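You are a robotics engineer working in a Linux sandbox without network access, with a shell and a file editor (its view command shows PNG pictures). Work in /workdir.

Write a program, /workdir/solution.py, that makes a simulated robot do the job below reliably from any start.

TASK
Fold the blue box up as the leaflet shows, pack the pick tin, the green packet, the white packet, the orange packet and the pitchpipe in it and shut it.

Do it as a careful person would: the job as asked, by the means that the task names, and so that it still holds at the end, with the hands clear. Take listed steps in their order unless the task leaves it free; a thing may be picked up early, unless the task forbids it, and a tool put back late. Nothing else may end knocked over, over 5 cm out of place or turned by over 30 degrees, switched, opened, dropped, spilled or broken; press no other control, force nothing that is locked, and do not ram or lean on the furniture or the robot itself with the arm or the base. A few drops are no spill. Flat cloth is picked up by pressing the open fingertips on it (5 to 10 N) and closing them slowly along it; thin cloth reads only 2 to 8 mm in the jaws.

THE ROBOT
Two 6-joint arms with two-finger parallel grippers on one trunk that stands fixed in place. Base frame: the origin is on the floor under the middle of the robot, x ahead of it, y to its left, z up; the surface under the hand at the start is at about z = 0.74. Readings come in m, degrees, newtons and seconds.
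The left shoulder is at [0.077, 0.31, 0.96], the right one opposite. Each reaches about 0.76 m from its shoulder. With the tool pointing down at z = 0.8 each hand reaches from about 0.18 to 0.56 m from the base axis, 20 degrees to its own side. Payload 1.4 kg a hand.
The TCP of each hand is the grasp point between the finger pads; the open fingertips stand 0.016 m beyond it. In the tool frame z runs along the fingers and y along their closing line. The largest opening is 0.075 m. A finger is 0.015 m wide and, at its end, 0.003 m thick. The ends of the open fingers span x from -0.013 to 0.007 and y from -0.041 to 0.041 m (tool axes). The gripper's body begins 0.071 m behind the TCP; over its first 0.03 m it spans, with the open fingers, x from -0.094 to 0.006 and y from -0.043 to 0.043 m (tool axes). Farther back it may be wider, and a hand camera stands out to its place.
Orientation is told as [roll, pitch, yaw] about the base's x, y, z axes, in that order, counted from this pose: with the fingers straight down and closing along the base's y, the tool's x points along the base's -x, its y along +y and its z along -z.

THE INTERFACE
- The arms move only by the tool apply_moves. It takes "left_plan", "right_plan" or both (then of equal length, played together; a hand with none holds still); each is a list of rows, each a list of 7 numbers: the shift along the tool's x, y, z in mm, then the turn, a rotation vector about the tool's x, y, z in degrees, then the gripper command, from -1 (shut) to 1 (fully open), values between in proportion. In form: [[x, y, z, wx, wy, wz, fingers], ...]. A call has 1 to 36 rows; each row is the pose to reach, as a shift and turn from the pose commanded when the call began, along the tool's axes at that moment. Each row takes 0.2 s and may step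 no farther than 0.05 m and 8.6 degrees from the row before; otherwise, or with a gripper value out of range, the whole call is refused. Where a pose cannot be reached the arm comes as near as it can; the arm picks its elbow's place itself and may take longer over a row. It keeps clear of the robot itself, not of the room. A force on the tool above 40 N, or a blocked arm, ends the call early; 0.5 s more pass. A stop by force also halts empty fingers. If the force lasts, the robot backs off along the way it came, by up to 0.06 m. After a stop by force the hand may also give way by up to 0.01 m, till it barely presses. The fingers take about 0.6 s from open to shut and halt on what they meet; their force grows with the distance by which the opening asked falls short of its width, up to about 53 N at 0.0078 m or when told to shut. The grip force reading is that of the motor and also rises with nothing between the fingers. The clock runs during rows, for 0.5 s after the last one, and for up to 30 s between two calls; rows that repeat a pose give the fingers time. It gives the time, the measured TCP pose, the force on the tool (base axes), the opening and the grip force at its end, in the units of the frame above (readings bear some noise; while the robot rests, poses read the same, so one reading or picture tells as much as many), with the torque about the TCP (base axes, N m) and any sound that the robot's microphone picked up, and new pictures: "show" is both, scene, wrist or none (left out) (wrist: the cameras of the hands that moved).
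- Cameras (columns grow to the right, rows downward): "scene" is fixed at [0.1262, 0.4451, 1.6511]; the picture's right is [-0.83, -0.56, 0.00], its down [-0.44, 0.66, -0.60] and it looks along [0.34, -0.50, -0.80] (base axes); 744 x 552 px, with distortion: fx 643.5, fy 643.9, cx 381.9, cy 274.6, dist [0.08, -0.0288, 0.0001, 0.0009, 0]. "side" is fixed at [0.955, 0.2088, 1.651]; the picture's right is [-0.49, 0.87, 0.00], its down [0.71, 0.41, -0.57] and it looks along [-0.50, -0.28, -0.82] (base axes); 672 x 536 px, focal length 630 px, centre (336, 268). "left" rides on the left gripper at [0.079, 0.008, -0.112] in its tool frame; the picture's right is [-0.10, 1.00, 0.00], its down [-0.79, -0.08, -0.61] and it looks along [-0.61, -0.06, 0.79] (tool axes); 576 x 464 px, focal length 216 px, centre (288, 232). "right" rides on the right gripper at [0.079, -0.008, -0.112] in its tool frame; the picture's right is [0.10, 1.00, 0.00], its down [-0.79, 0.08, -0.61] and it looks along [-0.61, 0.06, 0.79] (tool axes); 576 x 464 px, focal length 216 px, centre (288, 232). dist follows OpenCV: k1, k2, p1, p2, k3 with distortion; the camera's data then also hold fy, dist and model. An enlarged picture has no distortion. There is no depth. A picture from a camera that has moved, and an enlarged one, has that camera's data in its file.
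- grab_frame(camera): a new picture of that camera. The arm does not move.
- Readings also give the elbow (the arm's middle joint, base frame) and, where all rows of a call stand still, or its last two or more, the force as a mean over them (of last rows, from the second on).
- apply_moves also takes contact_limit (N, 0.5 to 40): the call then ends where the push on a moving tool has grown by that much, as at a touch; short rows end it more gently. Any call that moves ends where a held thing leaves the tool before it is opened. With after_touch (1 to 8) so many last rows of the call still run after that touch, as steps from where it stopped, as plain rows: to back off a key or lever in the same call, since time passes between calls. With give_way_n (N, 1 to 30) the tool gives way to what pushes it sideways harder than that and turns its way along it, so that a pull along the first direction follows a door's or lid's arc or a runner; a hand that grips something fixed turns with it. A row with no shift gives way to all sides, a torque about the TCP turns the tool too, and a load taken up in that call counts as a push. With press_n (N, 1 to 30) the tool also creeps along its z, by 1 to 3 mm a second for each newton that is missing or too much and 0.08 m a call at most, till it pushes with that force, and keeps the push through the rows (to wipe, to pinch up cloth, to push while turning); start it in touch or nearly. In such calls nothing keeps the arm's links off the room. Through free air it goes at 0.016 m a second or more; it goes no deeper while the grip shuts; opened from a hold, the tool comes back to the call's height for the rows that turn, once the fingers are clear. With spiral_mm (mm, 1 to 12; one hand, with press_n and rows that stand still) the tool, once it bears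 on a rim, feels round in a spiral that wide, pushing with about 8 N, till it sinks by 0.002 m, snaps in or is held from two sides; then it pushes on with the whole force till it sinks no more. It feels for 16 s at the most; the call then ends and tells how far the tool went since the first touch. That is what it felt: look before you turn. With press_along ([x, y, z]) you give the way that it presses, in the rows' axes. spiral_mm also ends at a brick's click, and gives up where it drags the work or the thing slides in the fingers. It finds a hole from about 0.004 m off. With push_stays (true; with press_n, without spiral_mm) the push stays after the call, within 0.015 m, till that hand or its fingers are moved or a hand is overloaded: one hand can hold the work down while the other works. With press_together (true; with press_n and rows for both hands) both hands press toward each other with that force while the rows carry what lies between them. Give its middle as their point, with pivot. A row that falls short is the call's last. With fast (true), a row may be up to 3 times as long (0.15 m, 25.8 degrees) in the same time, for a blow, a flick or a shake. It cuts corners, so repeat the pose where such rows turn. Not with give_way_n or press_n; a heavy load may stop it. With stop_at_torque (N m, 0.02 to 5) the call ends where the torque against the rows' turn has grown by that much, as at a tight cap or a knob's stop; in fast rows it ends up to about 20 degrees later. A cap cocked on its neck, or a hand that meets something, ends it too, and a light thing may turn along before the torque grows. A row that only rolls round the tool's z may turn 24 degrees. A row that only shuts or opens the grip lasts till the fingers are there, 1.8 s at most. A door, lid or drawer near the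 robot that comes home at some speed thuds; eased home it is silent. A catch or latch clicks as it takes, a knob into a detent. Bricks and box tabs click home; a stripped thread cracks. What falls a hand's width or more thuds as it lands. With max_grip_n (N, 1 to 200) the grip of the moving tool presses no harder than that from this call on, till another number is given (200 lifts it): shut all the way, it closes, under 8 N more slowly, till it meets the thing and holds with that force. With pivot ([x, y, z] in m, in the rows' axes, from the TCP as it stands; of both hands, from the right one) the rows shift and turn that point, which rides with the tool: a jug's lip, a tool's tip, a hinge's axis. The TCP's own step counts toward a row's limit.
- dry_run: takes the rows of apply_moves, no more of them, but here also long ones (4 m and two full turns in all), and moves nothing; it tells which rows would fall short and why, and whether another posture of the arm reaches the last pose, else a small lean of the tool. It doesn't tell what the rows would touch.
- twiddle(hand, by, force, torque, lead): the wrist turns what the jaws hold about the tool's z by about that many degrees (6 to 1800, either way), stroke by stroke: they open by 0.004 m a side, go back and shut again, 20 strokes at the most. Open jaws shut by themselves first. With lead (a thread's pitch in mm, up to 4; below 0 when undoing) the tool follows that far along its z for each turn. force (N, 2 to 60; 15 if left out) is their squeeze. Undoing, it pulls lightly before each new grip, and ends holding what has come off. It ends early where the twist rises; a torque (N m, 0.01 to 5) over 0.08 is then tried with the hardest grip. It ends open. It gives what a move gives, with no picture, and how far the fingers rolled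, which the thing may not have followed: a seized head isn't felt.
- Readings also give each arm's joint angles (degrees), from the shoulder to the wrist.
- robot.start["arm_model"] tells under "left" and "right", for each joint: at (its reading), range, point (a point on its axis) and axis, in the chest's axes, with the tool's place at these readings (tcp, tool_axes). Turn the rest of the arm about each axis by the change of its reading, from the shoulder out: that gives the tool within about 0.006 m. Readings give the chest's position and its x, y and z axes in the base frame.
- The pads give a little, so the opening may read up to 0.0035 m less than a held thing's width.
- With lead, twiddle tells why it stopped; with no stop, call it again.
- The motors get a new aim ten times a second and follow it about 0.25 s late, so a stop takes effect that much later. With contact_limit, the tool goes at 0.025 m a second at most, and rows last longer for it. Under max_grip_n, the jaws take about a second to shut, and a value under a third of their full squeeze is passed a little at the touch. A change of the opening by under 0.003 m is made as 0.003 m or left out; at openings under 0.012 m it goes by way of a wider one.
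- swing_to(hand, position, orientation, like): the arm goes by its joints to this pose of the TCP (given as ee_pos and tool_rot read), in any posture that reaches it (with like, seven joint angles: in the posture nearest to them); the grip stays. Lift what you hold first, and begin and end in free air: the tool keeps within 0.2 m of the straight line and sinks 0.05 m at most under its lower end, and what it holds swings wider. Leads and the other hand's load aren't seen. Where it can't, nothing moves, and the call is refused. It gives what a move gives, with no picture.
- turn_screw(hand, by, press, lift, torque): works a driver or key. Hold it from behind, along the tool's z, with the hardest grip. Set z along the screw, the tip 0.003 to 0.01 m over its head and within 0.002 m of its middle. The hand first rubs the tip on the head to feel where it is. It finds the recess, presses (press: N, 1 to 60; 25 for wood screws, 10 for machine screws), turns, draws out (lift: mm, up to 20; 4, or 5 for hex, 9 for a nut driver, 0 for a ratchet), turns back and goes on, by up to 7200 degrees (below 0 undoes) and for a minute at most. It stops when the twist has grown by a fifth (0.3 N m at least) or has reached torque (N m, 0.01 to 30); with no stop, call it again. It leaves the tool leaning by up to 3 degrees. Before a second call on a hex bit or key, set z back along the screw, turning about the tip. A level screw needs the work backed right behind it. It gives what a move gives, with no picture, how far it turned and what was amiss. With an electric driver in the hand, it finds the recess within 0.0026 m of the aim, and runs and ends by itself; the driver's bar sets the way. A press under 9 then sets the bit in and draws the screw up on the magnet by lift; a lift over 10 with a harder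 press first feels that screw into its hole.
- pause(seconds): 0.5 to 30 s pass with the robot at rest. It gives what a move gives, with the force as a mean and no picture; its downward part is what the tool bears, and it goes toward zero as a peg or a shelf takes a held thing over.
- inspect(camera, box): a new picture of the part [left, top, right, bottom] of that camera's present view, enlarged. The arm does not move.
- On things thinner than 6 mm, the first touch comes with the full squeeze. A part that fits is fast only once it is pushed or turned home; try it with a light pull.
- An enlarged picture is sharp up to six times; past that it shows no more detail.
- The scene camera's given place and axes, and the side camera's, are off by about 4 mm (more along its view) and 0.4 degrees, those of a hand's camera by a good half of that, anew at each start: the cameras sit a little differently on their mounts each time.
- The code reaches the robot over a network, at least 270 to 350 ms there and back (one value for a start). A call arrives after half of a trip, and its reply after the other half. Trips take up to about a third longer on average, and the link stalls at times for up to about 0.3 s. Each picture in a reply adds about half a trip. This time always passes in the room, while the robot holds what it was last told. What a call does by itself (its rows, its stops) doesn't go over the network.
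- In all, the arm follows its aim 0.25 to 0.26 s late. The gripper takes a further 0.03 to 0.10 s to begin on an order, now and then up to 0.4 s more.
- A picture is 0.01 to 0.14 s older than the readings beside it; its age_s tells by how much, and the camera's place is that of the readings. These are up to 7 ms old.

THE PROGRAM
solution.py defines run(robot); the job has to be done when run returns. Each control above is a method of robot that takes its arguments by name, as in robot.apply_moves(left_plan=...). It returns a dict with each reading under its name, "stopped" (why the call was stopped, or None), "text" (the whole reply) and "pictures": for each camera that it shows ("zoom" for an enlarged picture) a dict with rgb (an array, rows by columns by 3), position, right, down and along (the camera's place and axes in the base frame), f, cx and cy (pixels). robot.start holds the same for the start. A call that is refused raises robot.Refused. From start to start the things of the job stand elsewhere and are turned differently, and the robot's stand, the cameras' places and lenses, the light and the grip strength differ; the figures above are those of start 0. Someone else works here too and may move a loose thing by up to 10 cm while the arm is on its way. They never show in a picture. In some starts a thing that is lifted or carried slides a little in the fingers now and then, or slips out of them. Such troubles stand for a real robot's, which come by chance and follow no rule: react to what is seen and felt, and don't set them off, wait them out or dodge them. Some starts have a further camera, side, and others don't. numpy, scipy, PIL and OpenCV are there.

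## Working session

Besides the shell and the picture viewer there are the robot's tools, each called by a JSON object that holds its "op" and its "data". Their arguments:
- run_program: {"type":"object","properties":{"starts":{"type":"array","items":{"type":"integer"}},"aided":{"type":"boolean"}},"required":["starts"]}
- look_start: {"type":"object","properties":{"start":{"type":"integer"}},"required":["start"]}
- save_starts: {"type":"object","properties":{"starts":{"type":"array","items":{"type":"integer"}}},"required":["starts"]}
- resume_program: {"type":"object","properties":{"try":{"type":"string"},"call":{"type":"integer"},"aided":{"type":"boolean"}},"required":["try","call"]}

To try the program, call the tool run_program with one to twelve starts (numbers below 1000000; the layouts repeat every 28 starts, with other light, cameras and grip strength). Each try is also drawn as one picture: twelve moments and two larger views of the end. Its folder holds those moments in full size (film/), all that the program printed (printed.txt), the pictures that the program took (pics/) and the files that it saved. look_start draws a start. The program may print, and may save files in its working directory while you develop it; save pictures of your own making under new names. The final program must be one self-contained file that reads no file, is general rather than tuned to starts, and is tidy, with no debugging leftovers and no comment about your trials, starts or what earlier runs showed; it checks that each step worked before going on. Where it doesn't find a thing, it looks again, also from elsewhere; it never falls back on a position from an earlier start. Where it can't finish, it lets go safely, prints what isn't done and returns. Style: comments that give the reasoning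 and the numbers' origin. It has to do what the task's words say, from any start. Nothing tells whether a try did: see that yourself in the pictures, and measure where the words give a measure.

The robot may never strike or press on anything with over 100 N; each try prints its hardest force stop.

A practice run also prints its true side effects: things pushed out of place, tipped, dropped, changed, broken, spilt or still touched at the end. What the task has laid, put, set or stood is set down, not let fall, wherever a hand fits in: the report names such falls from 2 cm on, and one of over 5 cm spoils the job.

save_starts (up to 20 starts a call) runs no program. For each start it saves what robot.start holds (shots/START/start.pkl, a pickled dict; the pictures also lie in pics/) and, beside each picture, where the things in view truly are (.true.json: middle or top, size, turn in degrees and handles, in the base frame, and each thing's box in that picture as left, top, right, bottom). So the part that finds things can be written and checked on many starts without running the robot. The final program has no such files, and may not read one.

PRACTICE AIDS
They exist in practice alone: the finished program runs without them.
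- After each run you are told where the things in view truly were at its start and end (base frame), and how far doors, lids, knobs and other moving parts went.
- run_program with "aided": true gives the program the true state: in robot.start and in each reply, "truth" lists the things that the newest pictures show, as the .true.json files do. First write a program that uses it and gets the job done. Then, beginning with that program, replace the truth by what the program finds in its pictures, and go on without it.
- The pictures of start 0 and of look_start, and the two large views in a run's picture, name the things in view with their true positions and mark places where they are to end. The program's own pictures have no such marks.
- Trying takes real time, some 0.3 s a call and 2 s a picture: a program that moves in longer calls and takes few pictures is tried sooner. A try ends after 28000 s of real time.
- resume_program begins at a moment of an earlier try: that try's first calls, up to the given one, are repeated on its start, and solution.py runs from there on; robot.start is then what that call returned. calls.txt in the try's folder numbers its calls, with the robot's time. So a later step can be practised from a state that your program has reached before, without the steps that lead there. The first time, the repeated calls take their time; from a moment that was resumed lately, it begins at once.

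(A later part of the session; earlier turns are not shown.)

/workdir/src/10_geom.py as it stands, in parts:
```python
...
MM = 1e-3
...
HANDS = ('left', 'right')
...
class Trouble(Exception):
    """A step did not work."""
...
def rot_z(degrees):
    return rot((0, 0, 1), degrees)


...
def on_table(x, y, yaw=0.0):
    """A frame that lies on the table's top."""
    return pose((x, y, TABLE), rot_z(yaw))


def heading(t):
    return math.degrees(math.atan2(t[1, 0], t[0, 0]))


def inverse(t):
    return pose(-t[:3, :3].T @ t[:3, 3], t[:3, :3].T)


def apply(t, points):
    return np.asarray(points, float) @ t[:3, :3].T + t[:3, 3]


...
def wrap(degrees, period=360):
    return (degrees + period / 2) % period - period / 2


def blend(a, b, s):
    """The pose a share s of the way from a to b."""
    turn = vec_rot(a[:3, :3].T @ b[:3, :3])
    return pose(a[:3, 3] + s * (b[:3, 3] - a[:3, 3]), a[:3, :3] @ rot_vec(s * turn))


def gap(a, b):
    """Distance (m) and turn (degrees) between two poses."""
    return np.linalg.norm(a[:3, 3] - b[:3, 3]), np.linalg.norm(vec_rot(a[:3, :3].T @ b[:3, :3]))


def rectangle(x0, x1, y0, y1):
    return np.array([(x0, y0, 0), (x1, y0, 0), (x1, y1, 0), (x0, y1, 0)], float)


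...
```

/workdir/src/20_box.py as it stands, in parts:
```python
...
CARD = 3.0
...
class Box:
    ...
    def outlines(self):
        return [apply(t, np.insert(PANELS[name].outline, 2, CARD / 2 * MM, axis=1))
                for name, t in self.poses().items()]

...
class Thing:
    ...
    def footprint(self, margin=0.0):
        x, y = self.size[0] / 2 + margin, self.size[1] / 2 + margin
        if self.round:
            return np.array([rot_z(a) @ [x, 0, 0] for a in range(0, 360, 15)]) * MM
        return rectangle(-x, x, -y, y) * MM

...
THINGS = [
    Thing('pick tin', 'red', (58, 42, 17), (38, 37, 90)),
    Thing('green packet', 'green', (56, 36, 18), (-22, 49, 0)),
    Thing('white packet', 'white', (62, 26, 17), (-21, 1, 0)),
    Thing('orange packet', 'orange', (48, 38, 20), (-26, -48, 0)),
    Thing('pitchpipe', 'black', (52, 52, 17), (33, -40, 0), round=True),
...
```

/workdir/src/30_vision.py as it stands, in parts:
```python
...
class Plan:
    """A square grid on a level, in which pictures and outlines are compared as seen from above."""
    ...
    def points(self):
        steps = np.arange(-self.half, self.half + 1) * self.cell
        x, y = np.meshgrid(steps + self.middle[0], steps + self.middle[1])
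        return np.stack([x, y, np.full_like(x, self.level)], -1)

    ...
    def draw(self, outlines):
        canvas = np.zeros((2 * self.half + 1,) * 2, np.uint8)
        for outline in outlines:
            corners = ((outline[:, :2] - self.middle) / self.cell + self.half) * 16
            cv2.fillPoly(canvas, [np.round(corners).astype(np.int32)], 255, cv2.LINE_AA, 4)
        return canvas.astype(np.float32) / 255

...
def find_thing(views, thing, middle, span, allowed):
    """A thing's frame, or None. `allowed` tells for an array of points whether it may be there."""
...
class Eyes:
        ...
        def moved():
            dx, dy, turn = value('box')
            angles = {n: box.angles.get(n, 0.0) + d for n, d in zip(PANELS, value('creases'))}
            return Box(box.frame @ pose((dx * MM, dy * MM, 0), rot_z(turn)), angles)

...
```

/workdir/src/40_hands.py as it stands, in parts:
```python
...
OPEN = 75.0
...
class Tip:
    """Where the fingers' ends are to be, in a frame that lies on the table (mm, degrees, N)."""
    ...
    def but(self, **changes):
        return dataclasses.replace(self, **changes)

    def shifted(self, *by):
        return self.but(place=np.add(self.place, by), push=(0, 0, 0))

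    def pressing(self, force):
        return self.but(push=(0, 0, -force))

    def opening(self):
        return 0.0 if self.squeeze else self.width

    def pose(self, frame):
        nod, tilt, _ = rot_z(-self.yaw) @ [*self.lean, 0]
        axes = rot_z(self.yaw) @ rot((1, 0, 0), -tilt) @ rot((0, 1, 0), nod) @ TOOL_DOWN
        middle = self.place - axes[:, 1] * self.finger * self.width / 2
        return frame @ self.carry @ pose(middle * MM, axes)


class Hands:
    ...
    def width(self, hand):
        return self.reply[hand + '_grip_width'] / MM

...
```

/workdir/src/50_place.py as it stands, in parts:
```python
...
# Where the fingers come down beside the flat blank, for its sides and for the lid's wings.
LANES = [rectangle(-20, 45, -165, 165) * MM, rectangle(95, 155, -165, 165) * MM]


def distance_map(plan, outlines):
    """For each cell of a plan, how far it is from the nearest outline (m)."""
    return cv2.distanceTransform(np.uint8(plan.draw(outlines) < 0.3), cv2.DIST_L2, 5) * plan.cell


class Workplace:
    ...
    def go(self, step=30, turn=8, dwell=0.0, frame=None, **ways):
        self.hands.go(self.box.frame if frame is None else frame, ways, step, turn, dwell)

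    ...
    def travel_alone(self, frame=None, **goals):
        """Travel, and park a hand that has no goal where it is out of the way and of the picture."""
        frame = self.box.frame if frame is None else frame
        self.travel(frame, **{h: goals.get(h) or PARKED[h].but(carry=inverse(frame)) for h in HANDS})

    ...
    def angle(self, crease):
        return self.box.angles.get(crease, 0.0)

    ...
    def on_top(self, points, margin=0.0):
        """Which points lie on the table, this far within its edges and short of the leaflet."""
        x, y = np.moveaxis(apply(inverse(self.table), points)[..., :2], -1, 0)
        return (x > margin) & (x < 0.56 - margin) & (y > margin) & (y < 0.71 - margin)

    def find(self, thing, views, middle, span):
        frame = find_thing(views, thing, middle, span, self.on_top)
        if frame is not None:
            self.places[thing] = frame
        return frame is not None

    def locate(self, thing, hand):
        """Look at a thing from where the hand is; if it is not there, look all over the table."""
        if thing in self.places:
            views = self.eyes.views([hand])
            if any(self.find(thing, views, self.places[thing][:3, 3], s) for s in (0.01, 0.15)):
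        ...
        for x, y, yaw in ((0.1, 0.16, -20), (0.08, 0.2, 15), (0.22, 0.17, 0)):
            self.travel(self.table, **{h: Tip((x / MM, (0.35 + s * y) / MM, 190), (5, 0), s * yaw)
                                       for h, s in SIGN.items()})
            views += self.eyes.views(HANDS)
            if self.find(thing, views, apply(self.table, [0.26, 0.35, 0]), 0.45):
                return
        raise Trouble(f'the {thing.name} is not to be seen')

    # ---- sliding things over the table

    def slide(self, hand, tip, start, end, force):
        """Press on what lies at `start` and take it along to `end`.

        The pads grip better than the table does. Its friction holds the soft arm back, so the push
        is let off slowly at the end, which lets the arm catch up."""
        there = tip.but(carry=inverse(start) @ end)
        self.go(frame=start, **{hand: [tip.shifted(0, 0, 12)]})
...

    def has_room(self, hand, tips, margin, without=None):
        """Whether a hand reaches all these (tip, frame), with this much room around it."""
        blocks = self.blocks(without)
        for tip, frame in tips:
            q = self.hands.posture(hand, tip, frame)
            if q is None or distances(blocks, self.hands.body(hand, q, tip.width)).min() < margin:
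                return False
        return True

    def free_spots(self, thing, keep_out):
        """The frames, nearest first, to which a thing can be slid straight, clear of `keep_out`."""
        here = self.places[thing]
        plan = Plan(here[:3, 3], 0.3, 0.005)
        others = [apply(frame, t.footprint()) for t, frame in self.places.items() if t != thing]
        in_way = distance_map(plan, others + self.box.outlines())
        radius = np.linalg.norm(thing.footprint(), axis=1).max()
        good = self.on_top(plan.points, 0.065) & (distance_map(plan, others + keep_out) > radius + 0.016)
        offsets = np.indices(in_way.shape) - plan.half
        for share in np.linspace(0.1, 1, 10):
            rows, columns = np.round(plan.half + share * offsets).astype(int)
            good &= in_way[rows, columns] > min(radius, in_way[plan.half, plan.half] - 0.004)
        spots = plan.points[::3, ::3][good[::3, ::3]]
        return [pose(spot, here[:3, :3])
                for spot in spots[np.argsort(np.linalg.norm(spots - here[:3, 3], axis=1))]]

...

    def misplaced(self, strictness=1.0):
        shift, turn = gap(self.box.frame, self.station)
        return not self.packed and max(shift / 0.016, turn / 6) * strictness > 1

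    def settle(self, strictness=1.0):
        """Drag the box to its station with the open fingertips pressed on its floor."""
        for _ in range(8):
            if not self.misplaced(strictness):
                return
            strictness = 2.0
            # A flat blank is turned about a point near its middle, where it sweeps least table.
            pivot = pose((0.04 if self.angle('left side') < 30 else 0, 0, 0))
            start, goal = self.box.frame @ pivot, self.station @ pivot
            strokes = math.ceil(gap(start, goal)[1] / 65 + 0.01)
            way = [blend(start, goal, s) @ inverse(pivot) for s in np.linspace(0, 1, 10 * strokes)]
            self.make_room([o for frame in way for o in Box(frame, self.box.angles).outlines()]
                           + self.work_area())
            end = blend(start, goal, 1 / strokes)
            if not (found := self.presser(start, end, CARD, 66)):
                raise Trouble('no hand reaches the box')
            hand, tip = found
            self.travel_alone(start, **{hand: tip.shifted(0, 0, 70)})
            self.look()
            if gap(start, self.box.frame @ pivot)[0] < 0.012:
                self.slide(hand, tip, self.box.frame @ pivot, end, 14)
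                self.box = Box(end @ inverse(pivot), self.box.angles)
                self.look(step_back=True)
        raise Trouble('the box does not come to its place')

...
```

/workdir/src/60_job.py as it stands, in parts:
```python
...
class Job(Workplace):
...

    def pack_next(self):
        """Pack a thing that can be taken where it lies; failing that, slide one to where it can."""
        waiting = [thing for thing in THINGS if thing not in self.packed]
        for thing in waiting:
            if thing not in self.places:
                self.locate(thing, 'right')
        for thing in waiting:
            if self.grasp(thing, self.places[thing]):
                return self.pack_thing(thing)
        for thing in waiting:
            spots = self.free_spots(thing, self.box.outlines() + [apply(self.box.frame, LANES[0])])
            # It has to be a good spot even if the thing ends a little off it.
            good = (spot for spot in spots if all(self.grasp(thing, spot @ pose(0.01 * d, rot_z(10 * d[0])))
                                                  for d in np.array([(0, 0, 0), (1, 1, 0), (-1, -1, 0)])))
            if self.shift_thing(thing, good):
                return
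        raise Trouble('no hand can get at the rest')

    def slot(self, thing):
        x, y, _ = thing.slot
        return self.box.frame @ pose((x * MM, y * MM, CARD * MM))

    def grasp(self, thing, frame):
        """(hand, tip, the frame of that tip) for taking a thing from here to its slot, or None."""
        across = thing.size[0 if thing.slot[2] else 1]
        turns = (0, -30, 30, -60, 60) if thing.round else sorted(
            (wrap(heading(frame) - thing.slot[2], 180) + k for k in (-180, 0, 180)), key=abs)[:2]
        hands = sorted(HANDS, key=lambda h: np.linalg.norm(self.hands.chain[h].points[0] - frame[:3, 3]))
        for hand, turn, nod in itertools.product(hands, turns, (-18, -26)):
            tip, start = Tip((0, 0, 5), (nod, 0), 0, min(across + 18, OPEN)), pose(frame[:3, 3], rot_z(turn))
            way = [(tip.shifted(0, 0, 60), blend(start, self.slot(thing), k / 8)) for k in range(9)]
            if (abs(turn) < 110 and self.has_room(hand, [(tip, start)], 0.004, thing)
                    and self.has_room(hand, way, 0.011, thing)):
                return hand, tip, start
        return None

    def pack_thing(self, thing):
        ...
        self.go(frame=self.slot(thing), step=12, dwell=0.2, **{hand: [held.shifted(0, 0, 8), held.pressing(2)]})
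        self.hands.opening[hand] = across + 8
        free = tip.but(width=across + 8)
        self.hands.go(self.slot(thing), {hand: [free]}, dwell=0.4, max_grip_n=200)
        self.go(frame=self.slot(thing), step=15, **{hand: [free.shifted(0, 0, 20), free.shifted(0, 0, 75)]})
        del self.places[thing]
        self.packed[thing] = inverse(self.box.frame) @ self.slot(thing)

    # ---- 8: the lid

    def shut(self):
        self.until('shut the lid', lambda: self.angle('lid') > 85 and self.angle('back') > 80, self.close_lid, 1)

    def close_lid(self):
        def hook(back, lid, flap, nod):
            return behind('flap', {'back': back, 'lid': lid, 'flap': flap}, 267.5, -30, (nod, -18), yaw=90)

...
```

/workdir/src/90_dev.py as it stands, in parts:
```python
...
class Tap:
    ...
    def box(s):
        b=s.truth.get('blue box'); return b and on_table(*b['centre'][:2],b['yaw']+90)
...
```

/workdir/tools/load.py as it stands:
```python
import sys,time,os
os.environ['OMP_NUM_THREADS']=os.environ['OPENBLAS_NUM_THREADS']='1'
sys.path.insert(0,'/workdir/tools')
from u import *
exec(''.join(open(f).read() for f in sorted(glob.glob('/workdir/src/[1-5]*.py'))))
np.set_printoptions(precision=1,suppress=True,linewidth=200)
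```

```bash
cd /workdir && cut -c1-220 runs/061_start1/log.txt | head -70
```

```text
7 tour:1043 box(10,8,1)0/0 
10 tour:1043 l(-114,123,74)w0F(-1,-4,0) r(-145,-55,75)w0F(3,-1,1) box(10,8,1)0/0 
13 tour:1043 l(8,121,73)w0F(2,-4,-2) r(-31,-97,75)w0F(-3,2,1) box(10,8,1)0/0 
16 tour:1043 l(120,119,91)w0F(-3,4,1) r(74,-135,90)w0F(-3,1,0) box(10,8,1)0/0 
19 tour:1043 l(-25,157,98)w0F(2,-3,-1) r(-74,-118,100)w0F(4,-1,-1) box(10,8,1)0/0 
SURVEY table [ 190. -483.] 0.5 box [ 330.7 -196.3] 10 bias [ 1.2 -0.9] pick :(1,1)5 green:(1,1)1 white:(3,1)2 orang:(-0,-2)2 pitch:(-0,-4)0 off {'left': ([-1.1,  0.7,  0.5,  0.2, -1.9, -2.5]), 'right': ([ 0.9, -0.5,  0.8
>> END survey call 23 t=28 real=52 cpu=8
24 shift_thing:1173 l(112,224,69)w0F(-2,2,0) box(0,0,1)-0/0 
27 LOCATE shift_thing:1174 3p white:(1,-1)2 moved 3
28 slide:1119 l(113,226,32)w0F(-2,1,2) box(0,0,1)-0/0 
29 slide:1120 l(110,227,14)w0F(0,-1,3) box(0,0,1)-0/0 
30 slide:1121 l(72,280,11)w0F(1,-4,-1) box(0,0,1)-0/0 
31 slide:1122 l(75,276,75)w0F(-1,1,-2) box(0,0,1)-0/0 
34 LOCATE shift_thing:1179 3p white:(3,1)-3 moved 59
35 shift_thing:1173 l(108,225,67)w0F(-3,4,0) box(0,0,1)-0/0 
38 LOCATE shift_thing:1174 3p white:(3,1)3 moved 0
39 slide:1119 l(108,226,30)w0F(0,-1,2) box(0,0,1)-0/0 
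40 slide:1120 l(106,230,13)w0F(3,-3,4) box(0,0,1)-0/0 
41 slide:1121 l(100,290,12)w0F(2,-2,-1) box(0,0,1)-0/0 
42 slide:1122 l(103,288,75)w0F(-1,2,-2) box(0,0,1)-0/0 
45 LOCATE shift_thing:1179 3p white:(1,-2)-3 moved 58
46 shift_thing:1173 l(111,231,69)w0F(-2,4,1) box(0,0,1)-0/0 
49 LOCATE shift_thing:1174 3p white:(1,0)3 moved 2
50 slide:1119 l(110,229,31)w0F(0,1,2) box(0,0,1)-0/0 
51 slide:1120 l(107,232,14)w0F(2,-2,3) box(0,0,1)-0/0 
52 slide:1121 l(70,273,11)w0F(3,-2,-1) box(0,0,1)-0/0 
53 slide:1122 l(72,270,76)w0F(1,1,-2) box(0,0,1)-0/0 
56 LOCATE shift_thing:1179 3p white:(1,1)3 moved 50
57 shift_thing:1173 l(106,231,67)w0F(-3,3,0) box(0,0,1)-0/0 
60 LOCATE shift_thing:1174 3p white:(1,1)3 moved 0
61 slide:1119 l(105,232,31)w0F(1,0,1) box(0,0,1)-0/0 
62 slide:1120 l(102,234,14)w0F(0,-1,4) box(0,0,1)-0/0 
63 slide:1121 l(79,286,13)w0F(2,-4,-1) box(0,0,1)-0/0 
64 slide:1122 l(84,281,77)w0F(-2,2,-1) box(0,0,1)-0/0 
67 LOCATE shift_thing:1179 3p white:(2,0)3 moved 50
68 shift_thing:1173 l(105,235,67)w0F(3,-3,1) box(0,0,1)-0/0 
71 LOCATE shift_thing:1174 3p white:(2,0)-3 moved 0
72 slide:1119 l(104,235,31)w0F(-2,2,2) box(0,0,1)-0/0 
73 slide:1120 l(101,237,14)w0F(0,1,2) box(0,0,1)-0/0 
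74 slide:1121 l(63,277,13)w0F(3,-2,-1) box(0,0,1)-0/0 
75 slide:1122 l(66,273,75)w0F(1,-2,-2) box(0,0,1)-0/0 
78 LOCATE shift_thing:1179 3p white:(2,1)3 moved 49
79 shift_thing:1173 l(100,236,68)w0F(-2,2,0) box(0,0,1)-0/0 
82 LOCATE shift_thing:1174 3p white:(2,1)-3 moved 0
83 slide:1119 l(99,238,31)w0F(0,0,1) box(0,0,1)-0/0 
84 slide:1120 l(97,241,14)w0F(-4,3,1) box(0,0,1)-0/0 
85 slide:1121 l(73,276,13)w0F(3,-4,-1) box(0,0,1)-0/0 
86 slide:1122 l(76,274,75)w0F(0,0,-2) box(0,0,1)-0/0 
89 LOCATE shift_thing:1179 3p white:(2,1)4 moved 37
90 settle:1215 r(41,-0,74)w66F(1,0,1) box(0,0,1)-0/0 
93 LOOK settle:1216 3p 0.3s 618/603 e(-0,-0)-0.4
94 slide:1119 r(39,-0,16)w66F(0,-1,1) box(-0,-0,1)-0/0 
95 slide:1120 r(38,0,3)w66F(-1,0,16) box(-0,-0,1)-0/0 
96 slide:1121 r(105,53,4)w66F(-10,-5,15) box(63,51,1)-4/0 
97 slide:1122 r(148,67,61)w66F(7,2,-2) box(84,60,1)-5/0 
100 LOOK settle:1220 3p 0.3s 667/664 e(-0,-1)-0.2
101 shift_thing:1173 l(-5,179,71)w0F(0,0,2) box(-0,-1,1)-0/0 
104 LOCATE shift_thing:1174 3p white:(2,2)-2 moved 0
105 slide:1119 l(-6,179,33)w0F(0,0,1) box(-0,-1,1)-0/0 
106 slide:1120 l(-8,182,14)w0F(-1,1,2) box(-0,-1,1)-0/0 
107 slide:1121 l(-36,216,13)w0F(3,-3,-1) box(-0,-1,1)-0/0 
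108 slide:1122 l(-32,215,75)w0F(0,-1,-2) box(-0,-1,1)-0/0 
111 LOCATE shift_thing:1179 3p white:(2,1)4 moved 37
112 shift_thing:1173 l(-8,184,66)w0F(-3,4,0) box(-0,-1,1)-0/0 
115 LOCATE shift_thing:1174 3p white:(2,1)4 moved 0
116 slide:1119 l(-8,184,30)w0F(-1,0,1) box(-0,-1,1)-0/0 
117 slide:1120 l(-12,187,14)w0F(1,-1,3) box(-0,-1,1)-0/0 
118 slide:1121 l(-25,217,12)w0F(3,-4,-2) box(-0,-1,1)-0/0 
119 slide:1122 l(-21,216,75)w0F(2,-2,-2) box(-0,-1,1)-0/0 
122 LOCATE shift_thing:1179 3p white:(2,1)-2 moved 31
```

View /workdir/runs/061_start1/film.png

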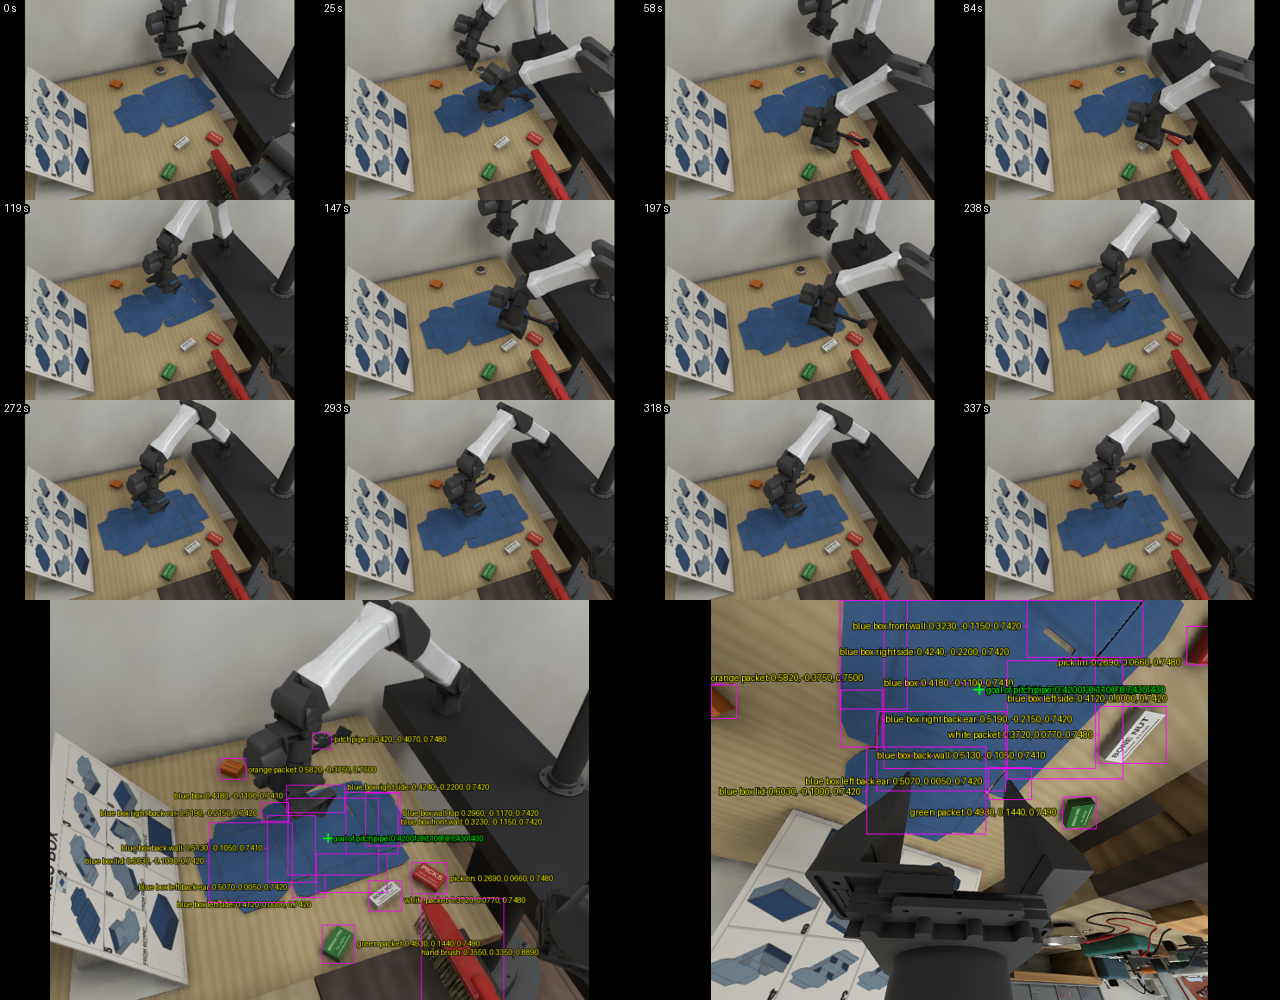

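```bash
cd /workdir && cut -c1-220 runs/061_start1/log.txt | grep -v "shift_thing\| l(" | tail -50; ls runs/061_start1/film; cat shots/1/*scene*.true.json 2>/dev/null | head -c 600; ls shots/1 shots/1/pics
```

```text
139 slide:1120 r(38,-1,3)w66F(1,1,19) box(0,-1,1)-0/0 
140 slide:1121 r(38,0,3)w66F(-5,-4,14) box(0,-1,1)-0/0 
141 slide:1122 r(63,11,62)w66F(5,1,-2) box(8,4,1)-1/0 
144 LOOK settle:1220 3p 0.3s 702/694 e(-0,-0)-0.5
178 settle:1215 r(41,-1,76)w66F(-6,-2,0) box(-0,-0,1)-0/0 
181 LOOK settle:1216 3p 0.4s 732/713 e(-0,-0)-0.5
182 slide:1119 r(40,-1,18)w66F(1,0,1) box(-0,-0,1)-0/0 
183 slide:1120 r(39,-0,3)w66F(4,1,17) box(-0,-0,1)-0/0 
184 slide:1121 r(38,-0,3)w66F(-2,-2,15) box(-0,-0,1)-0/0 
185 slide:1122 r(56,8,60)w66F(1,-1,-2) box(4,1,2)-0/0 
188 LOOK settle:1220 3p 0.3s 697/688 e(1,-1)-0.2
200 settle:1215 r(41,0,74)w66F(0,-1,1) box(1,-1,2)-0/0 
203 LOOK settle:1216 3p 0.3s 730/710 e(1,-1)-0.2
204 slide:1119 r(40,1,16)w66F(0,1,3) box(1,-1,2)-0/0 
205 slide:1120 r(39,-1,3)w66F(-1,-1,15) box(1,-1,1)-0/0 
206 slide:1121 r(40,-1,3)w66F(-3,-1,15) box(1,-1,1)-0/0 
207 slide:1122 r(53,5,63)w66F(0,0,-2) box(1,0,1)-0/0 
210 LOOK settle:1220 3p 0.3s 704/694 e(-0,-0)0.0
211 settle:1215 r(39,-1,74)w66F(8,2,-1) box(-0,-0,1)0/0 
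214 LOOK settle:1216 3p 0.3s 724/708 e(0,-1)0.0
215 slide:1119 r(42,-1,18)w66F(0,0,2) box(0,-1,1)0/0 
216 slide:1120 r(40,-0,3)w66F(5,1,16) box(0,-1,1)0/0 
217 slide:1121 r(41,-1,3)w66F(-3,-3,16) box(0,-1,1)0/0 
218 slide:1122 r(52,4,61)w66F(0,-1,-2) box(2,0,2)-1/0 
221 LOOK settle:1220 3p 0.3s 716/706 e(0,-1)-0.8
222 settle:1215 r(41,-1,71)w66F(5,2,-1) box(0,-1,2)-1/0 
225 LOOK settle:1216 3p 0.3s 729/712 e(0,-1)-0.8
226 slide:1119 r(40,-1,18)w66F(0,1,2) box(0,-1,2)-1/0 
227 slide:1120 r(38,-1,3)w66F(-2,-1,17) box(0,-1,1)-1/0 
228 slide:1121 r(39,-3,3)w66F(-3,-2,17) box(0,-1,1)-1/0 
229 slide:1122 r(50,5,61)w66F(0,0,-2) box(0,-0,1)-1/0 
232 LOOK settle:1220 3p 0.3s 705/696 e(-0,-1)-0.7
233 settle:1215 r(42,1,72)w66F(5,1,-1) box(-0,-1,1)-1/0 
236 LOOK settle:1216 3p 0.3s 730/715 e(-0,-1)-0.7
237 slide:1119 r(41,0,17)w66F(-1,0,2) box(-0,-1,1)-1/0 
238 slide:1120 r(39,0,3)w66F(4,0,17) box(-0,-1,1)-1/0 
239 slide:1121 r(40,-1,3)w66F(-4,-3,17) box(-0,-1,1)-1/0 
240 slide:1122 r(50,3,61)w66F(-1,0,-2) box(1,-1,1)-1/0 
243 LOOK settle:1220 3p 0.3s 713/701 e(0,-1)-0.6
244 settle:1215 r(41,-0,72)w66F(5,2,0) box(0,-1,1)-1/0 
247 LOOK settle:1216 3p 0.3s 731/715 e(1,-1)-0.6
248 slide:1119 r(42,1,18)w66F(3,1,1) box(1,-1,1)-1/0 
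249 slide:1120 r(40,-1,3)w66F(4,1,19) box(1,-1,1)-1/0 
250 slide:1121 r(41,-2,3)w66F(-2,-2,17) box(1,-1,1)-1/0 
251 slide:1122 r(48,1,60)w66F(-1,0,-2) box(1,-0,1)-1/0 
254 LOOK settle:1220 3p 0.3s 720/705 e(0,-0)-0.5
>> NOT DONE lay_out: the box does not come to its place
255 let_go:1004 box(0,-0,1)-0/0 
256 let_go:1004 r(48,1,61)w75F(0,0,-1) box(0,-0,1)-0/0 
257 rise:919 r(49,2,115)w75F(0,0,-2) box(0,-0,1)-0/0 
00_0s.png
01_25s.png
02_58s.png
03_84s.png
04_119s.png
05_147s.png
06_197s.png
07_238s.png
08_272s.png
09_293s.png
10_318s.png
11_337s.png
shots/1:
pics
start.pkl

shots/1/pics:
000_left.json
000_left.png
000_left.true.json
000_right.json
000_right.png
000_right.true.json
000_scene.json
000_scene.png
000_scene.true.json
000_side.json
000_side.png
000_side.true.json
```

```bash
cd /workdir && cat tools/fake.py; cat tools/u.py | head -60
```

```text
"""kinematic stand-in: runs the whole job with perfect sight; reports reach and clearance"""
exec(open('/workdir/tools/load.py').read().replace('[1-5]','[1-6]'))
OX={2:.05,3:.05,23:.05,26:.05,1:-.05,9:-.05,14:-.05,17:-.05,27:-.05}
OY={**{i:-.05 for i in(1,2,9,11,14,15,25,26)},**{i:-.1 for i in (7,8,13,27)}}
def table(i): i%=28; return on_table(.24+OX.get(i,0),-.435+OY.get(i,0)) if i!=20 else on_table(.55,-.14,44.5)
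class Fake:
    class Refused(Exception): pass
    def __init__(s,i):
        s.st=pickle.load(open(f'/workdir/shots/{i}/start.pkl','rb')); s.ch={h:Chain(s.st,h) for h in HANDS}
        s.T={h:read_pose(s.st,h) for h in HANDS}; s.q={h:np.array(s.st[h+'_joint angles'])[Chain.USED] for h in HANDS}; s.w={h:75 for h in HANDS}
        s.t=0; s.job=None; s.held={}; s.start=s.reply(); s.m={}; s.calls=0
    def reply(s):
        r=dict(s.st); r.update(stopped=None,text='click click',clock=s.t)
        for h in HANDS:
            r[h+'_ee_pos']=s.T[h][:3,3]; r[h+'_tool_rot']=Rotation.from_matrix(s.T[h][:3,:3]@TOOL_DOWN).as_euler('xyz',degrees=True)
            q=np.zeros(7); q[Chain.USED]=s.q[h]; r[h+'_joint angles']=q; r[h+'_grip_width']=max(s.w[h],s.held.get(h,0))*MM
        return r
    def note(s,k,v):
        f=sys._getframe(); names=[]
        while f: names.append(f.f_code.co_name); f=f.f_back
        names=[n for n in names if n not in('note','np2','check','apply_moves','play','go','<lambda>','until','attempt','<module>','main','hold','approach','grip','travel_alone')]
        names+=['end','end']; key=(names[1]+'*' if names[0]=='travel' and names[1]!='travel' else names[2]+'*' if names[0]=='travel' else names[0],k)
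        s.m[key]=min(s.m.get(key,999),v)
    def check(s):
        J=s.job
        if J is None or J.table is None: return
        B={h:J.hands.body(h,s.q[h],s.w[h]) for h in HANDS}; A=np.vstack(list(B.values())); l,r=B.values()
        s.note('hands',(cdist(l[:,:3],r[:,:3])-l[:,3:]-r[:,3]).min()*1000)
        s.note('beam',distances([BEAM],A).min()*1000+10)
        for n,b in zip(('wall','bench','brush','leaflet'),ROOM[1:]): s.note(n,distances([(J.table,*b)],A).min()*1000)
        s.note('table',distances([(J.table,*ROOM[0])],A[A[:,3]>0.0115]).min()*1000+5)
    def apply_moves(s,**kw):
        T0=dict(s.T); n=len(kw.get('left_plan') or kw['right_plan']); s.calls+=1
        for k in range(n):
            ch=False
            for h in HANDS:
                if h+'_plan' in kw:
                    r=kw[h+'_plan'][k]; T=T0[h]@pose(np.array(r[:3])*MM,rot_vec(r[3:6])); g=gap(T,s.T[h])
                    assert g[0]<0.05 and g[1]<8.6,g
                    s.T[h]=T; s.w[h]=(r[6]+1)*37.5; q0=s.q[h]; s.q[h],ok=s.ch[h].solve(T,s.q[h],0)
                    if not ok: s.note('joint '+h,-1)
                    if 'max_grip_n' in kw: s.held[h]={15:66,200:0}.get(kw['max_grip_n'],getattr(s,'across',0))
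                    ch|=g[0]>1e-5 or g[1]>1e-3
            if ch: s.check()
        s.t+=n*.2+.9
        return s.reply()
class FakeJob(Job):
    def look(s,step_back=False): s.doubts={}; s.nlooks=getattr(s,'nlooks',0)+1
    def locate(s,thing,hand): s.hands.robot.across=thing.size[0 if thing.slot[2] else 1]
    def shift_thing(s,thing,spots):
        a=s.places[thing]; ok=super().shift_thing(thing,spots); s.log.append(f'{thing.name[:5]}:{gap(a,s.places[thing])[0]*1000:.0f}' if ok else thing.name[:5]+':NO'); return ok
    def survey(s):
        s.hands.rise(1.04); s.hands.travel(np.eye(4), {'left': PARKED['left']}, [BEAM]); t=truth(s.i); s.log=[]
        s.table=table(s.i); b=t['blue box']; s.box=Box(on_table(*b['centre'][:2],b['yaw']+90),{})
        s.eyes.views=lambda h:[]; s.eyes.view=lambda h:None; s.tour()
        s.places={th:on_table(*t[th.name]['centre'][:2],t[th.name]['yaw']) for th in THINGS}
_np=Hands.needed_posture
def np2(s,hand,tip,frame,ease):
    if ease==12 and s.posture(hand,tip,frame) is None: s.robot.note('ease '+hand,-next((e for e in (3,6,9,12) if s.posture(hand,tip,frame,e) is not None),99))
    return _np(s,hand,tip,frame,ease)
Hands.needed_posture=np2
def main(i,lim=dict(hands=15,beam=10,wall=15,bench=15,brush=15,leaflet=10,table=10)):
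    f=Fake(i); J=FakeJob(f); J.i=i; f.job=J; t0=time.time()
    for st in J.steps():
        try: st()
        except Trouble as e: print('  FAIL',st.__name__,e); break
    print(i,OX.get(i,0),OY.get(i,0),f'{f.t:.0f}s {f.calls} calls {J.nlooks} looks cpu {time.time()-t0:.0f}',' '.join(J.log),'|',' '.join(f'{a}/{k}:{v:.0f}' for (a,k),v in f.m.items() if v<lim.get(k,0)))
if __name__=='__main__':
    for i in eval(sys.argv[1]): main(i)
import json,glob,pickle,numpy as np,cv2
def loadpic(png):
    p=json.load(open(png[:-4]+'.json'))
    for k in('position','right','down','along'): p[k]=np.array(p[k])
    p['rgb']=cv2.imread(png)[:,:,::-1].copy()
    return p
def proj(p,X):
    d=np.asarray(X,float)-p['position']
    z=d@p['along']; x=d@p['right']/z; y=d@p['down']/z
    if p.get('dist') is not None:
        k1,k2,p1,p2,k3=p['dist']; r=x*x+y*y; s=1+r*(k1+r*(k2+r*k3))
        x,y=x*s+2*p1*x*y+p2*(r+2*x*x), y*s+p1*(r+2*y*y)+2*p2*x*y
    return np.stack([p['f']*x+p['cx'],p.get('fy',p['f'])*y+p['cy']],-1)
def mosaic(pics,X):
    out=np.zeros(X.shape[:2]+(3,),np.uint8)
    for p in pics:
        uv=proj(p,X).astype(np.float32)-0.5
        h,w=p['rgb'].shape[:2]
        m=(uv[...,0]>1)&(uv[...,0]<w-2)&(uv[...,1]>1)&(uv[...,1]<h-2)
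        im=cv2.remap(p['rgb'],uv[...,0],uv[...,1],cv2.INTER_CUBIC)
        out[m]=im[m]
    return out
def truth(i):
    th={}
    for f in glob.glob(f'/workdir/shots/{i}/pics/*.true.json'):
        for t in json.load(open(f))['things']: th[t['name']]=t
    return th
def sheet(files,out,cols=2,w=None):
    ims=[cv2.imread(f) if isinstance(f,str) else f for f in files]
    w=w or max(i.shape[1] for i in ims)
    ims=[cv2.resize(i,(w,int(i.shape[0]*w/i.shape[1])),interpolation=cv2.INTER_AREA) for i in ims]
    h=max(i.shape[0] for i in ims)
    ims=[np.pad(i,((0,h-i.shape[0]),(0,0),(0,0))) for i in ims]
    while len(ims)%cols: ims.append(ims[0]*0)
    cv2.imwrite(out,np.vstack([np.hstack(ims[k:k+cols]) for k in range(0,len(ims),cols)]))
```

View /workdir/v/lay.png

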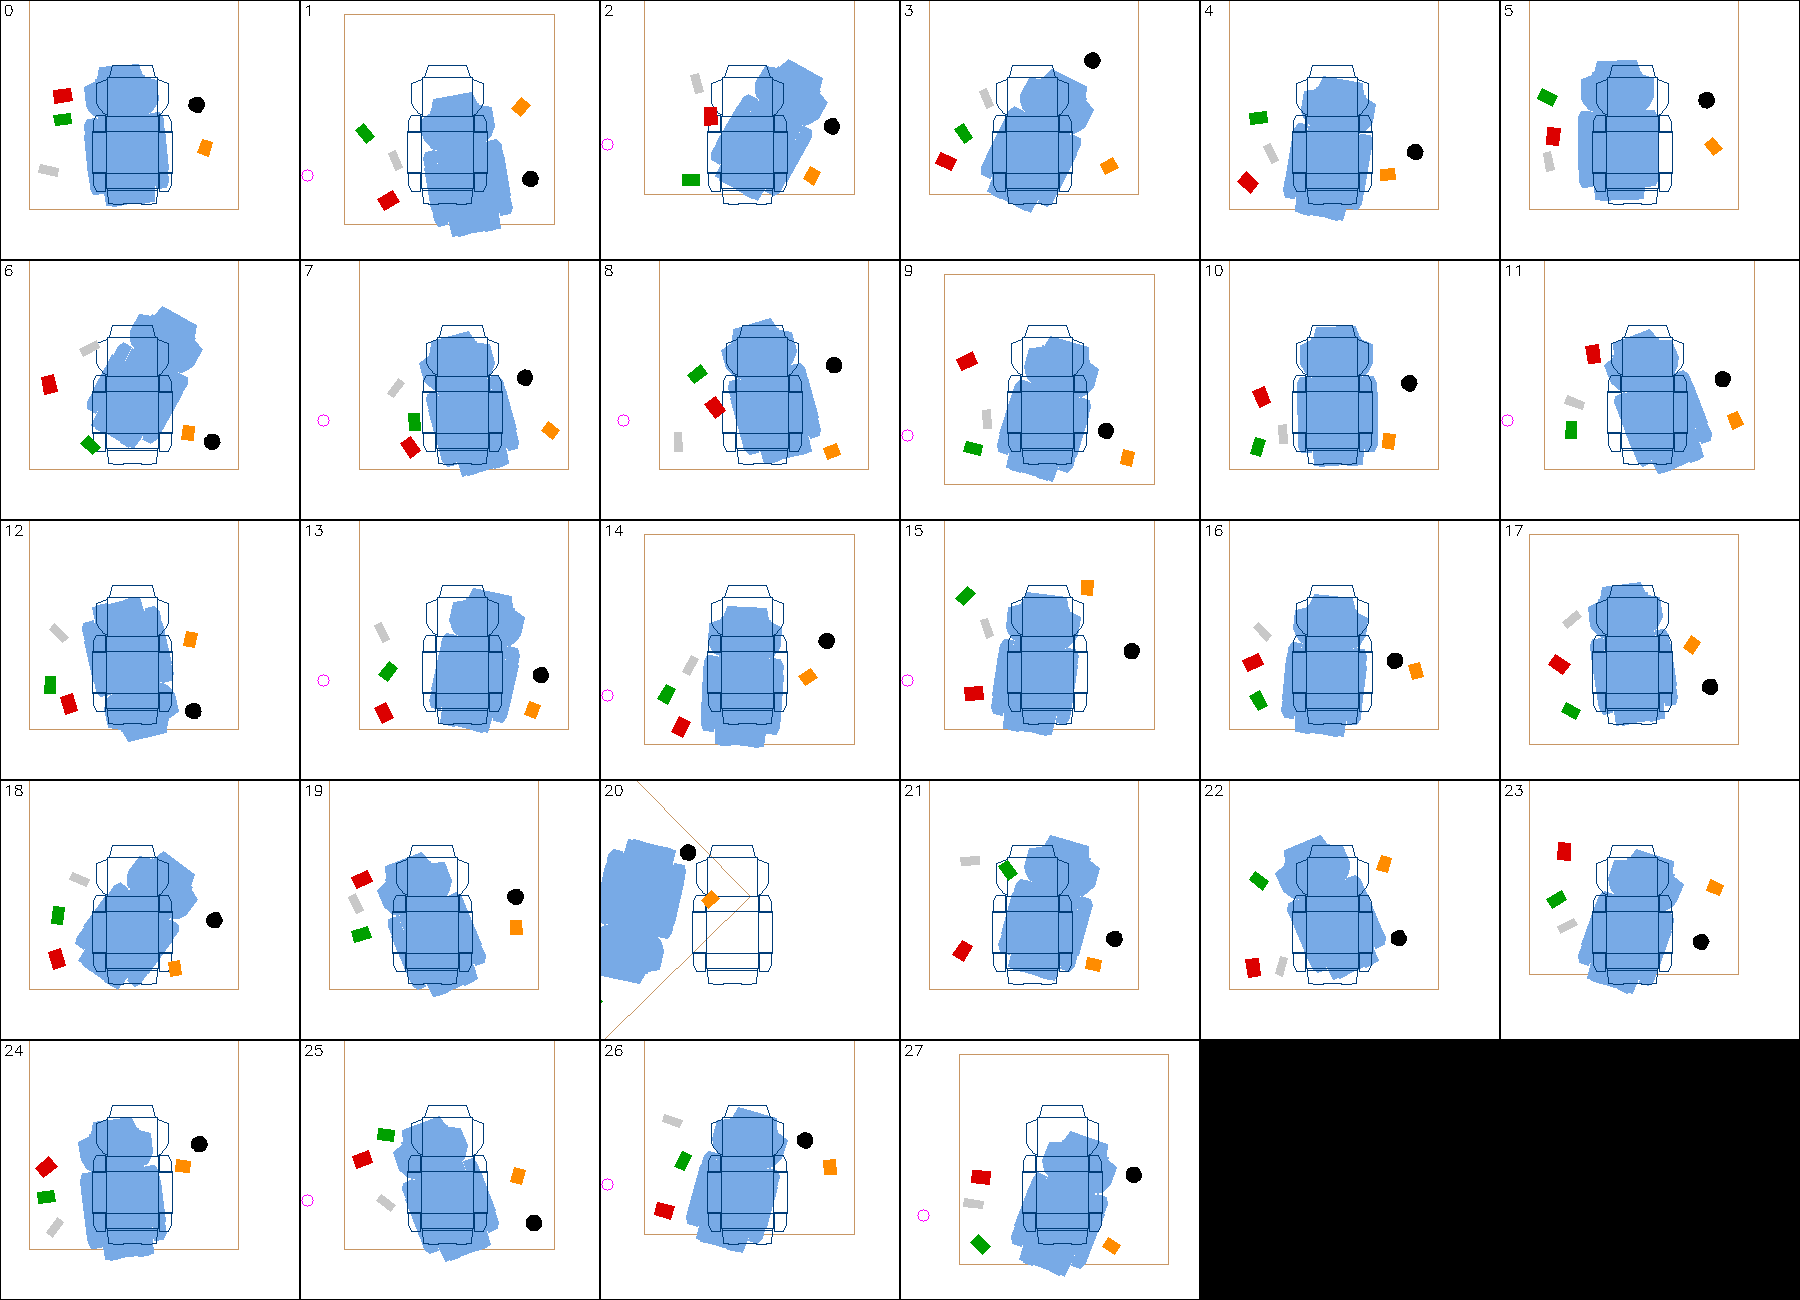

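```bash
cd /workdir && python3 - <<'E'
p='src/50_place.py'; s=open(p).read()
a=s.index("    # ---- sliding things over the table"); b=s.index("    def has_room")
s=s[:a]+'''    # ---- moving the things

'''+s[b:]
a=s.index("    def free_spots"); b=s.index("    def misplaced")
s=s[:a]+'''    def grips(self, thing, frame, nods=range(-8, -50, -10), sides=(1, 0)):
        """The ways to take a thing that lies at this frame, across one of these sides.

        The hand nods toward its shoulder as far as its reach asks, but its jaws stay level."""
        hands = sorted(HANDS, key=lambda h: np.linalg.norm(self.hands.chain[h].points[0] - frame[:3, 3]))
        turns = sorted(range(0, 360, 30 if thing.round else 90), key=lambda t: abs(wrap(heading(frame) + t)))
        for hand, nod, turn in itertools.product(hands, nods, turns):
            side, start = 0 if turn % 180 else 1, frame @ pose(axes=rot_z(turn))
            tip = Tip((0, 0, 5), (nod, 0), 0, min(thing.size[side] + 18, OPEN))
            if ((thing.round or side in sides) and abs(heading(start)) < 110
                    and self.has_room(hand, [(tip, start), (tip.shifted(0, 0, 60), start)], 0.004, thing)):
                yield Grip(hand, tip, start, thing.size[side])

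    def carry(self, thing, grip, end, height):
        """Take a thing and set it down with the grip's frame at `end`, lifted by `height` mm on the
        way. Nothing is taken where a closer look shows it elsewhere. Tells whether it was moved."""
        hand, tip, start, across = grip
        before = self.places[thing]
        self.travel_alone(start, **{hand: tip.shifted(0, 0, 60)})
        self.locate(thing, hand)
        shift, turn = gap(before, self.places[thing])
        if shift > 0.012 or turn > 15:
            return False
        start = self.places[thing] @ inverse(before) @ start
        self.go(frame=start, step=15, dwell=0.2, **{hand: [tip.shifted(0, 0, 35), tip]})
        self.hands.grip(hand, 0, 20)
        if abs(self.hands.width(hand) - across + 1) > 5:
            raise Trouble(f'the jaws did not close on the {thing.name}')
        held = tip.but(width=across, squeeze=True)
        self.go(frame=start, step=20, **{hand: [held.shifted(0, 0, height)]})
        self.go(frame=end, step=25, **{hand: [held.shifted(0, 0, height)]})
        self.go(frame=end, step=12, dwell=0.2, **{hand: [held.shifted(0, 0, 8), held.pressing(2)]})
        self.places[thing] = end @ inverse(start) @ self.places[thing]
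        self.hands.opening[hand] = across + 8
        free = tip.but(width=across + 8)
        self.hands.go(end, {hand: [free]}, dwell=0.4, max_grip_n=200)
        self.go(frame=end, step=15, **{hand: [free.shifted(0, 0, 20), free.shifted(0, 0, 75)]})
        self.locate(thing, hand)
        return True

    def free_spots(self, thing, keep_out):
        """The points, nearest first, to which a thing has a straight way, clear of `keep_out`."""
        plan = Plan(self.places[thing][:3, 3], 0.3, 0.005)
        others = [apply(frame, t.footprint()) for t, frame in self.places.items() if t != thing]
        in_way = distance_map(plan, others + (self.box.outlines() if self.angle('left side') > 30 else []))
        radius = np.linalg.norm(thing.footprint(), axis=1).max()
        good = self.on_top(plan.points, 0.065) & (distance_map(plan, others + keep_out) > radius + 0.02)
        offsets = np.indices(in_way.shape) - plan.half
        for share in np.linspace(0.1, 1, 10):
            rows, columns = np.round(plan.half + share * offsets).astype(int)
            good &= in_way[rows, columns] > min(radius, in_way[plan.half, plan.half] - 0.004)
        spots = plan.points[::4, ::4][good[::4, ::4]]
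        return spots[np.argsort(np.linalg.norm(spots[:, :2] - plan.middle, axis=1))]

    def shift_thing(self, thing, goals):
        """Move a thing to the first of these frames that a hand can take it to."""
        here = self.places[thing]
        grips = list(self.grips(thing, here))
        for goal, grip in ((goal, grip) for goal in itertools.islice(goals, 25) for grip in grips):
            end = goal @ inverse(here) @ grip.frame
            way = [(grip.tip.shifted(0, 0, z), blend(grip.frame, end, s))
                   for z, s in ((0, 1), (60, 1), (25, 0.75), (25, 0.5), (25, 0.25))]
            if abs(heading(end)) < 110 and self.has_room(grip.hand, way, 0.004, thing):
                self.carry(thing, grip, end, 25)
                return True
        return False

    def make_room(self, keep_out):
        """Put aside the things that lie within 8 mm of these outlines."""
        def in_the_way(thing):
            plan = Plan(self.places[thing][:3, 3], 0.06, 0.002)
            foot = plan.draw([apply(self.places[thing], thing.footprint(8))])
            return (foot * plan.draw(keep_out)).max() > 0.5

        for _, thing in itertools.product(range(3), list(self.places)):
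            if in_the_way(thing):
                axes = self.places[thing][:3, :3]
                self.shift_thing(thing, (pose(spot, axes) for spot in self.free_spots(thing, keep_out)))

    # ---- moving the box

    def presser(self, start, end):
        """A hand, and its open tips on the box's floor, that reach all the way between two frames."""
        for nod, hand in itertools.product(range(-6, -52, -8), HANDS[::-1]):
            shoulder = apply(inverse(blend(start, end, 0.5)), self.hands.chain[hand].points[0])
            yaw = math.degrees(math.atan2(-shoulder[1], -shoulder[0]))
            tip = Tip((0, 0, CARD), (rot_z(yaw) @ [nod, 0, 0])[:2], yaw, 66)
            if self.has_room(hand, [(tip.shifted(0, 0, z), blend(start, end, s))
                                    for z in (50, 10) for s in (0, 1, 0.5)], 0.005):
                return hand, tip
        raise Trouble('no hand reaches the box')

    def drag(self, hand, tip, start, end):
        """Press on the box at `start` and take it along to `end`: the pads grip card better than
        the table does. Its friction holds the soft arm back, so the aim runs ahead by what the
        fingers still lack; before they lift, it is brought back to where they are."""
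        def lag():
            return apply(inverse(end), self.hands.tip(hand)[:3, 3]) / MM * [-1, -1, 0]

        self.go(frame=start, **{hand: [tip.shifted(0, 0, 12)]})
        self.go(frame=start, step=6, **{hand: [tip, tip.pressing(12)]})
        lead = 0
        for _ in range(6):
            self.go(frame=end, step=15, turn=5, **{hand: [tip.shifted(*np.zeros(3) + lead).pressing(12)]})
            if np.linalg.norm(lag()) < 3:
                break
            lead = lead + lag().clip(-20, 20)
        here = tip.shifted(*-lag())
        self.go(frame=end, **{hand: [here.pressing(12), here, here.shifted(0, 0, 8), here.shifted(0, 0, 60)]})

'''+s[b:]
s=s.replace('''            if not (found := self.presser(start, end, CARD, 66)):
                raise Trouble('no hand reaches the box')
            hand, tip = found
''','''            hand, tip = self.presser(start, end)
''').replace("self.slide(hand, tip, self.box.frame @ pivot, end, 14)","self.drag(hand, tip, self.box.frame @ pivot, end)")
s=s.replace('''

def distance_map''','''# How a thing is taken: the tip stands in `frame`, which lies under the thing's middle.
Grip = collections.namedtuple('Grip', 'hand tip frame across')


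def distance_map''').replace("LANES = [rectangle(-20, 45, -165, 165) * MM, rectangle(95, 155, -165, 165) * MM]","LANES = [rectangle(-20, 45, -165, 165) * MM, rectangle(95, 155, -165, 165) * MM]")
s=s.replace('''        frame = find_thing(views, thing, middle, span, self.on_top)
        if frame is not None:
            self.places[thing] = frame
        return frame is not None
''','''        frame = find_thing(views, thing, middle, span, self.on_top)
        if frame is None:
            return False
        # Its two ends look alike, so it is taken to have turned the shorter way.
        before = heading(self.places.get(thing, frame))
        turn = 0 if thing.round else wrap(heading(frame) - before, 180)
        self.places[thing] = on_table(*frame[:2, 3], before + turn)
        return True
''')
open(p,'w').write(s)

p='src/60_job.py'; s=open(p).read()
a=s.index("    def pack_next"); b=s.index("    # ---- 8: the lid")
s=s[:a]+'''    def pack_next(self):
        """Pack the first thing that can be taken to its slot; failing that, lay one so that it can."""
        waiting = [thing for thing in THINGS if thing not in self.packed]
        for thing in waiting:
            if thing not in self.places:
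                self.locate(thing, 'right')
        for thing in waiting:
            if grip := self.packing_grip(thing, self.places[thing]):
                # It is carried just high enough to clear the walls.
                if self.carry(thing, grip, self.slot(thing), 58):
                    if gap(self.places[thing], self.slot(thing))[0] < 0.012:
                        self.packed[thing] = inverse(self.box.frame) @ self.places[thing]
                return
        for thing in waiting:
            spots = self.free_spots(thing, self.box.outlines() + [apply(self.box.frame, LANES[0])])
            goals = (on_table(*spot[:2], thing.slot[2] + turn) for spot in spots for turn in (0, 30, -30, 180))
            # It has to be a good place even if the thing ends a little off it.
            good = (goal for goal in goals if all(self.packing_grip(thing, goal @ pose(0.01 * d, rot_z(10 * d[0])))
                                                  for d in np.array([(0, 0, 0), (1, 1, 0), (-1, -1, 0)])))
            if self.shift_thing(thing, good):
                return
        raise Trouble('no hand can get at the rest')

    def slot(self, thing):
        x, y, _ = thing.slot
        return self.box.frame @ pose((x * MM, y * MM, CARD * MM))

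    def packing_grip(self, thing, frame):
        """A grip that can take a thing from here to its slot, where the jaws close along y."""
        for grip in self.grips(thing, frame, (-18, -26), [0 if thing.slot[2] else 1]):
            way = [(grip.tip.shifted(0, 0, 58), blend(grip.frame, self.slot(thing), k / 8)) for k in range(8, 0, -1)]
            if self.has_room(grip.hand, way, 0.009, thing):
                return grip
        return None

'''+s[b:]
open(p,'w').write(s)

p='tools/fake.py'; s=open(p).read()
s=s.replace("    def locate(s,thing,hand): s.hands.robot.across=thing.size[0 if thing.slot[2] else 1]\n","    def locate(s,thing,hand): pass\n    def carry(s,thing,grip,end,height): s.hands.robot.across=grip.across; return super().carry(thing,grip,end,height)\n")
open(p,'w').write(s)
E
(python3 tools/fake.py 'range(0,14)' > /tmp/f1 2>&1 & python3 tools/fake.py '[i for i in range(14,28) if i!=20]' > /tmp/f2 2>&1; wait; cat /tmp/f1 /tmp/f2 | cut -c1-260)
```

```text
Still running in the background as job /tmp/bash_jobs.1000/f11193633811 (pid 9145).
```

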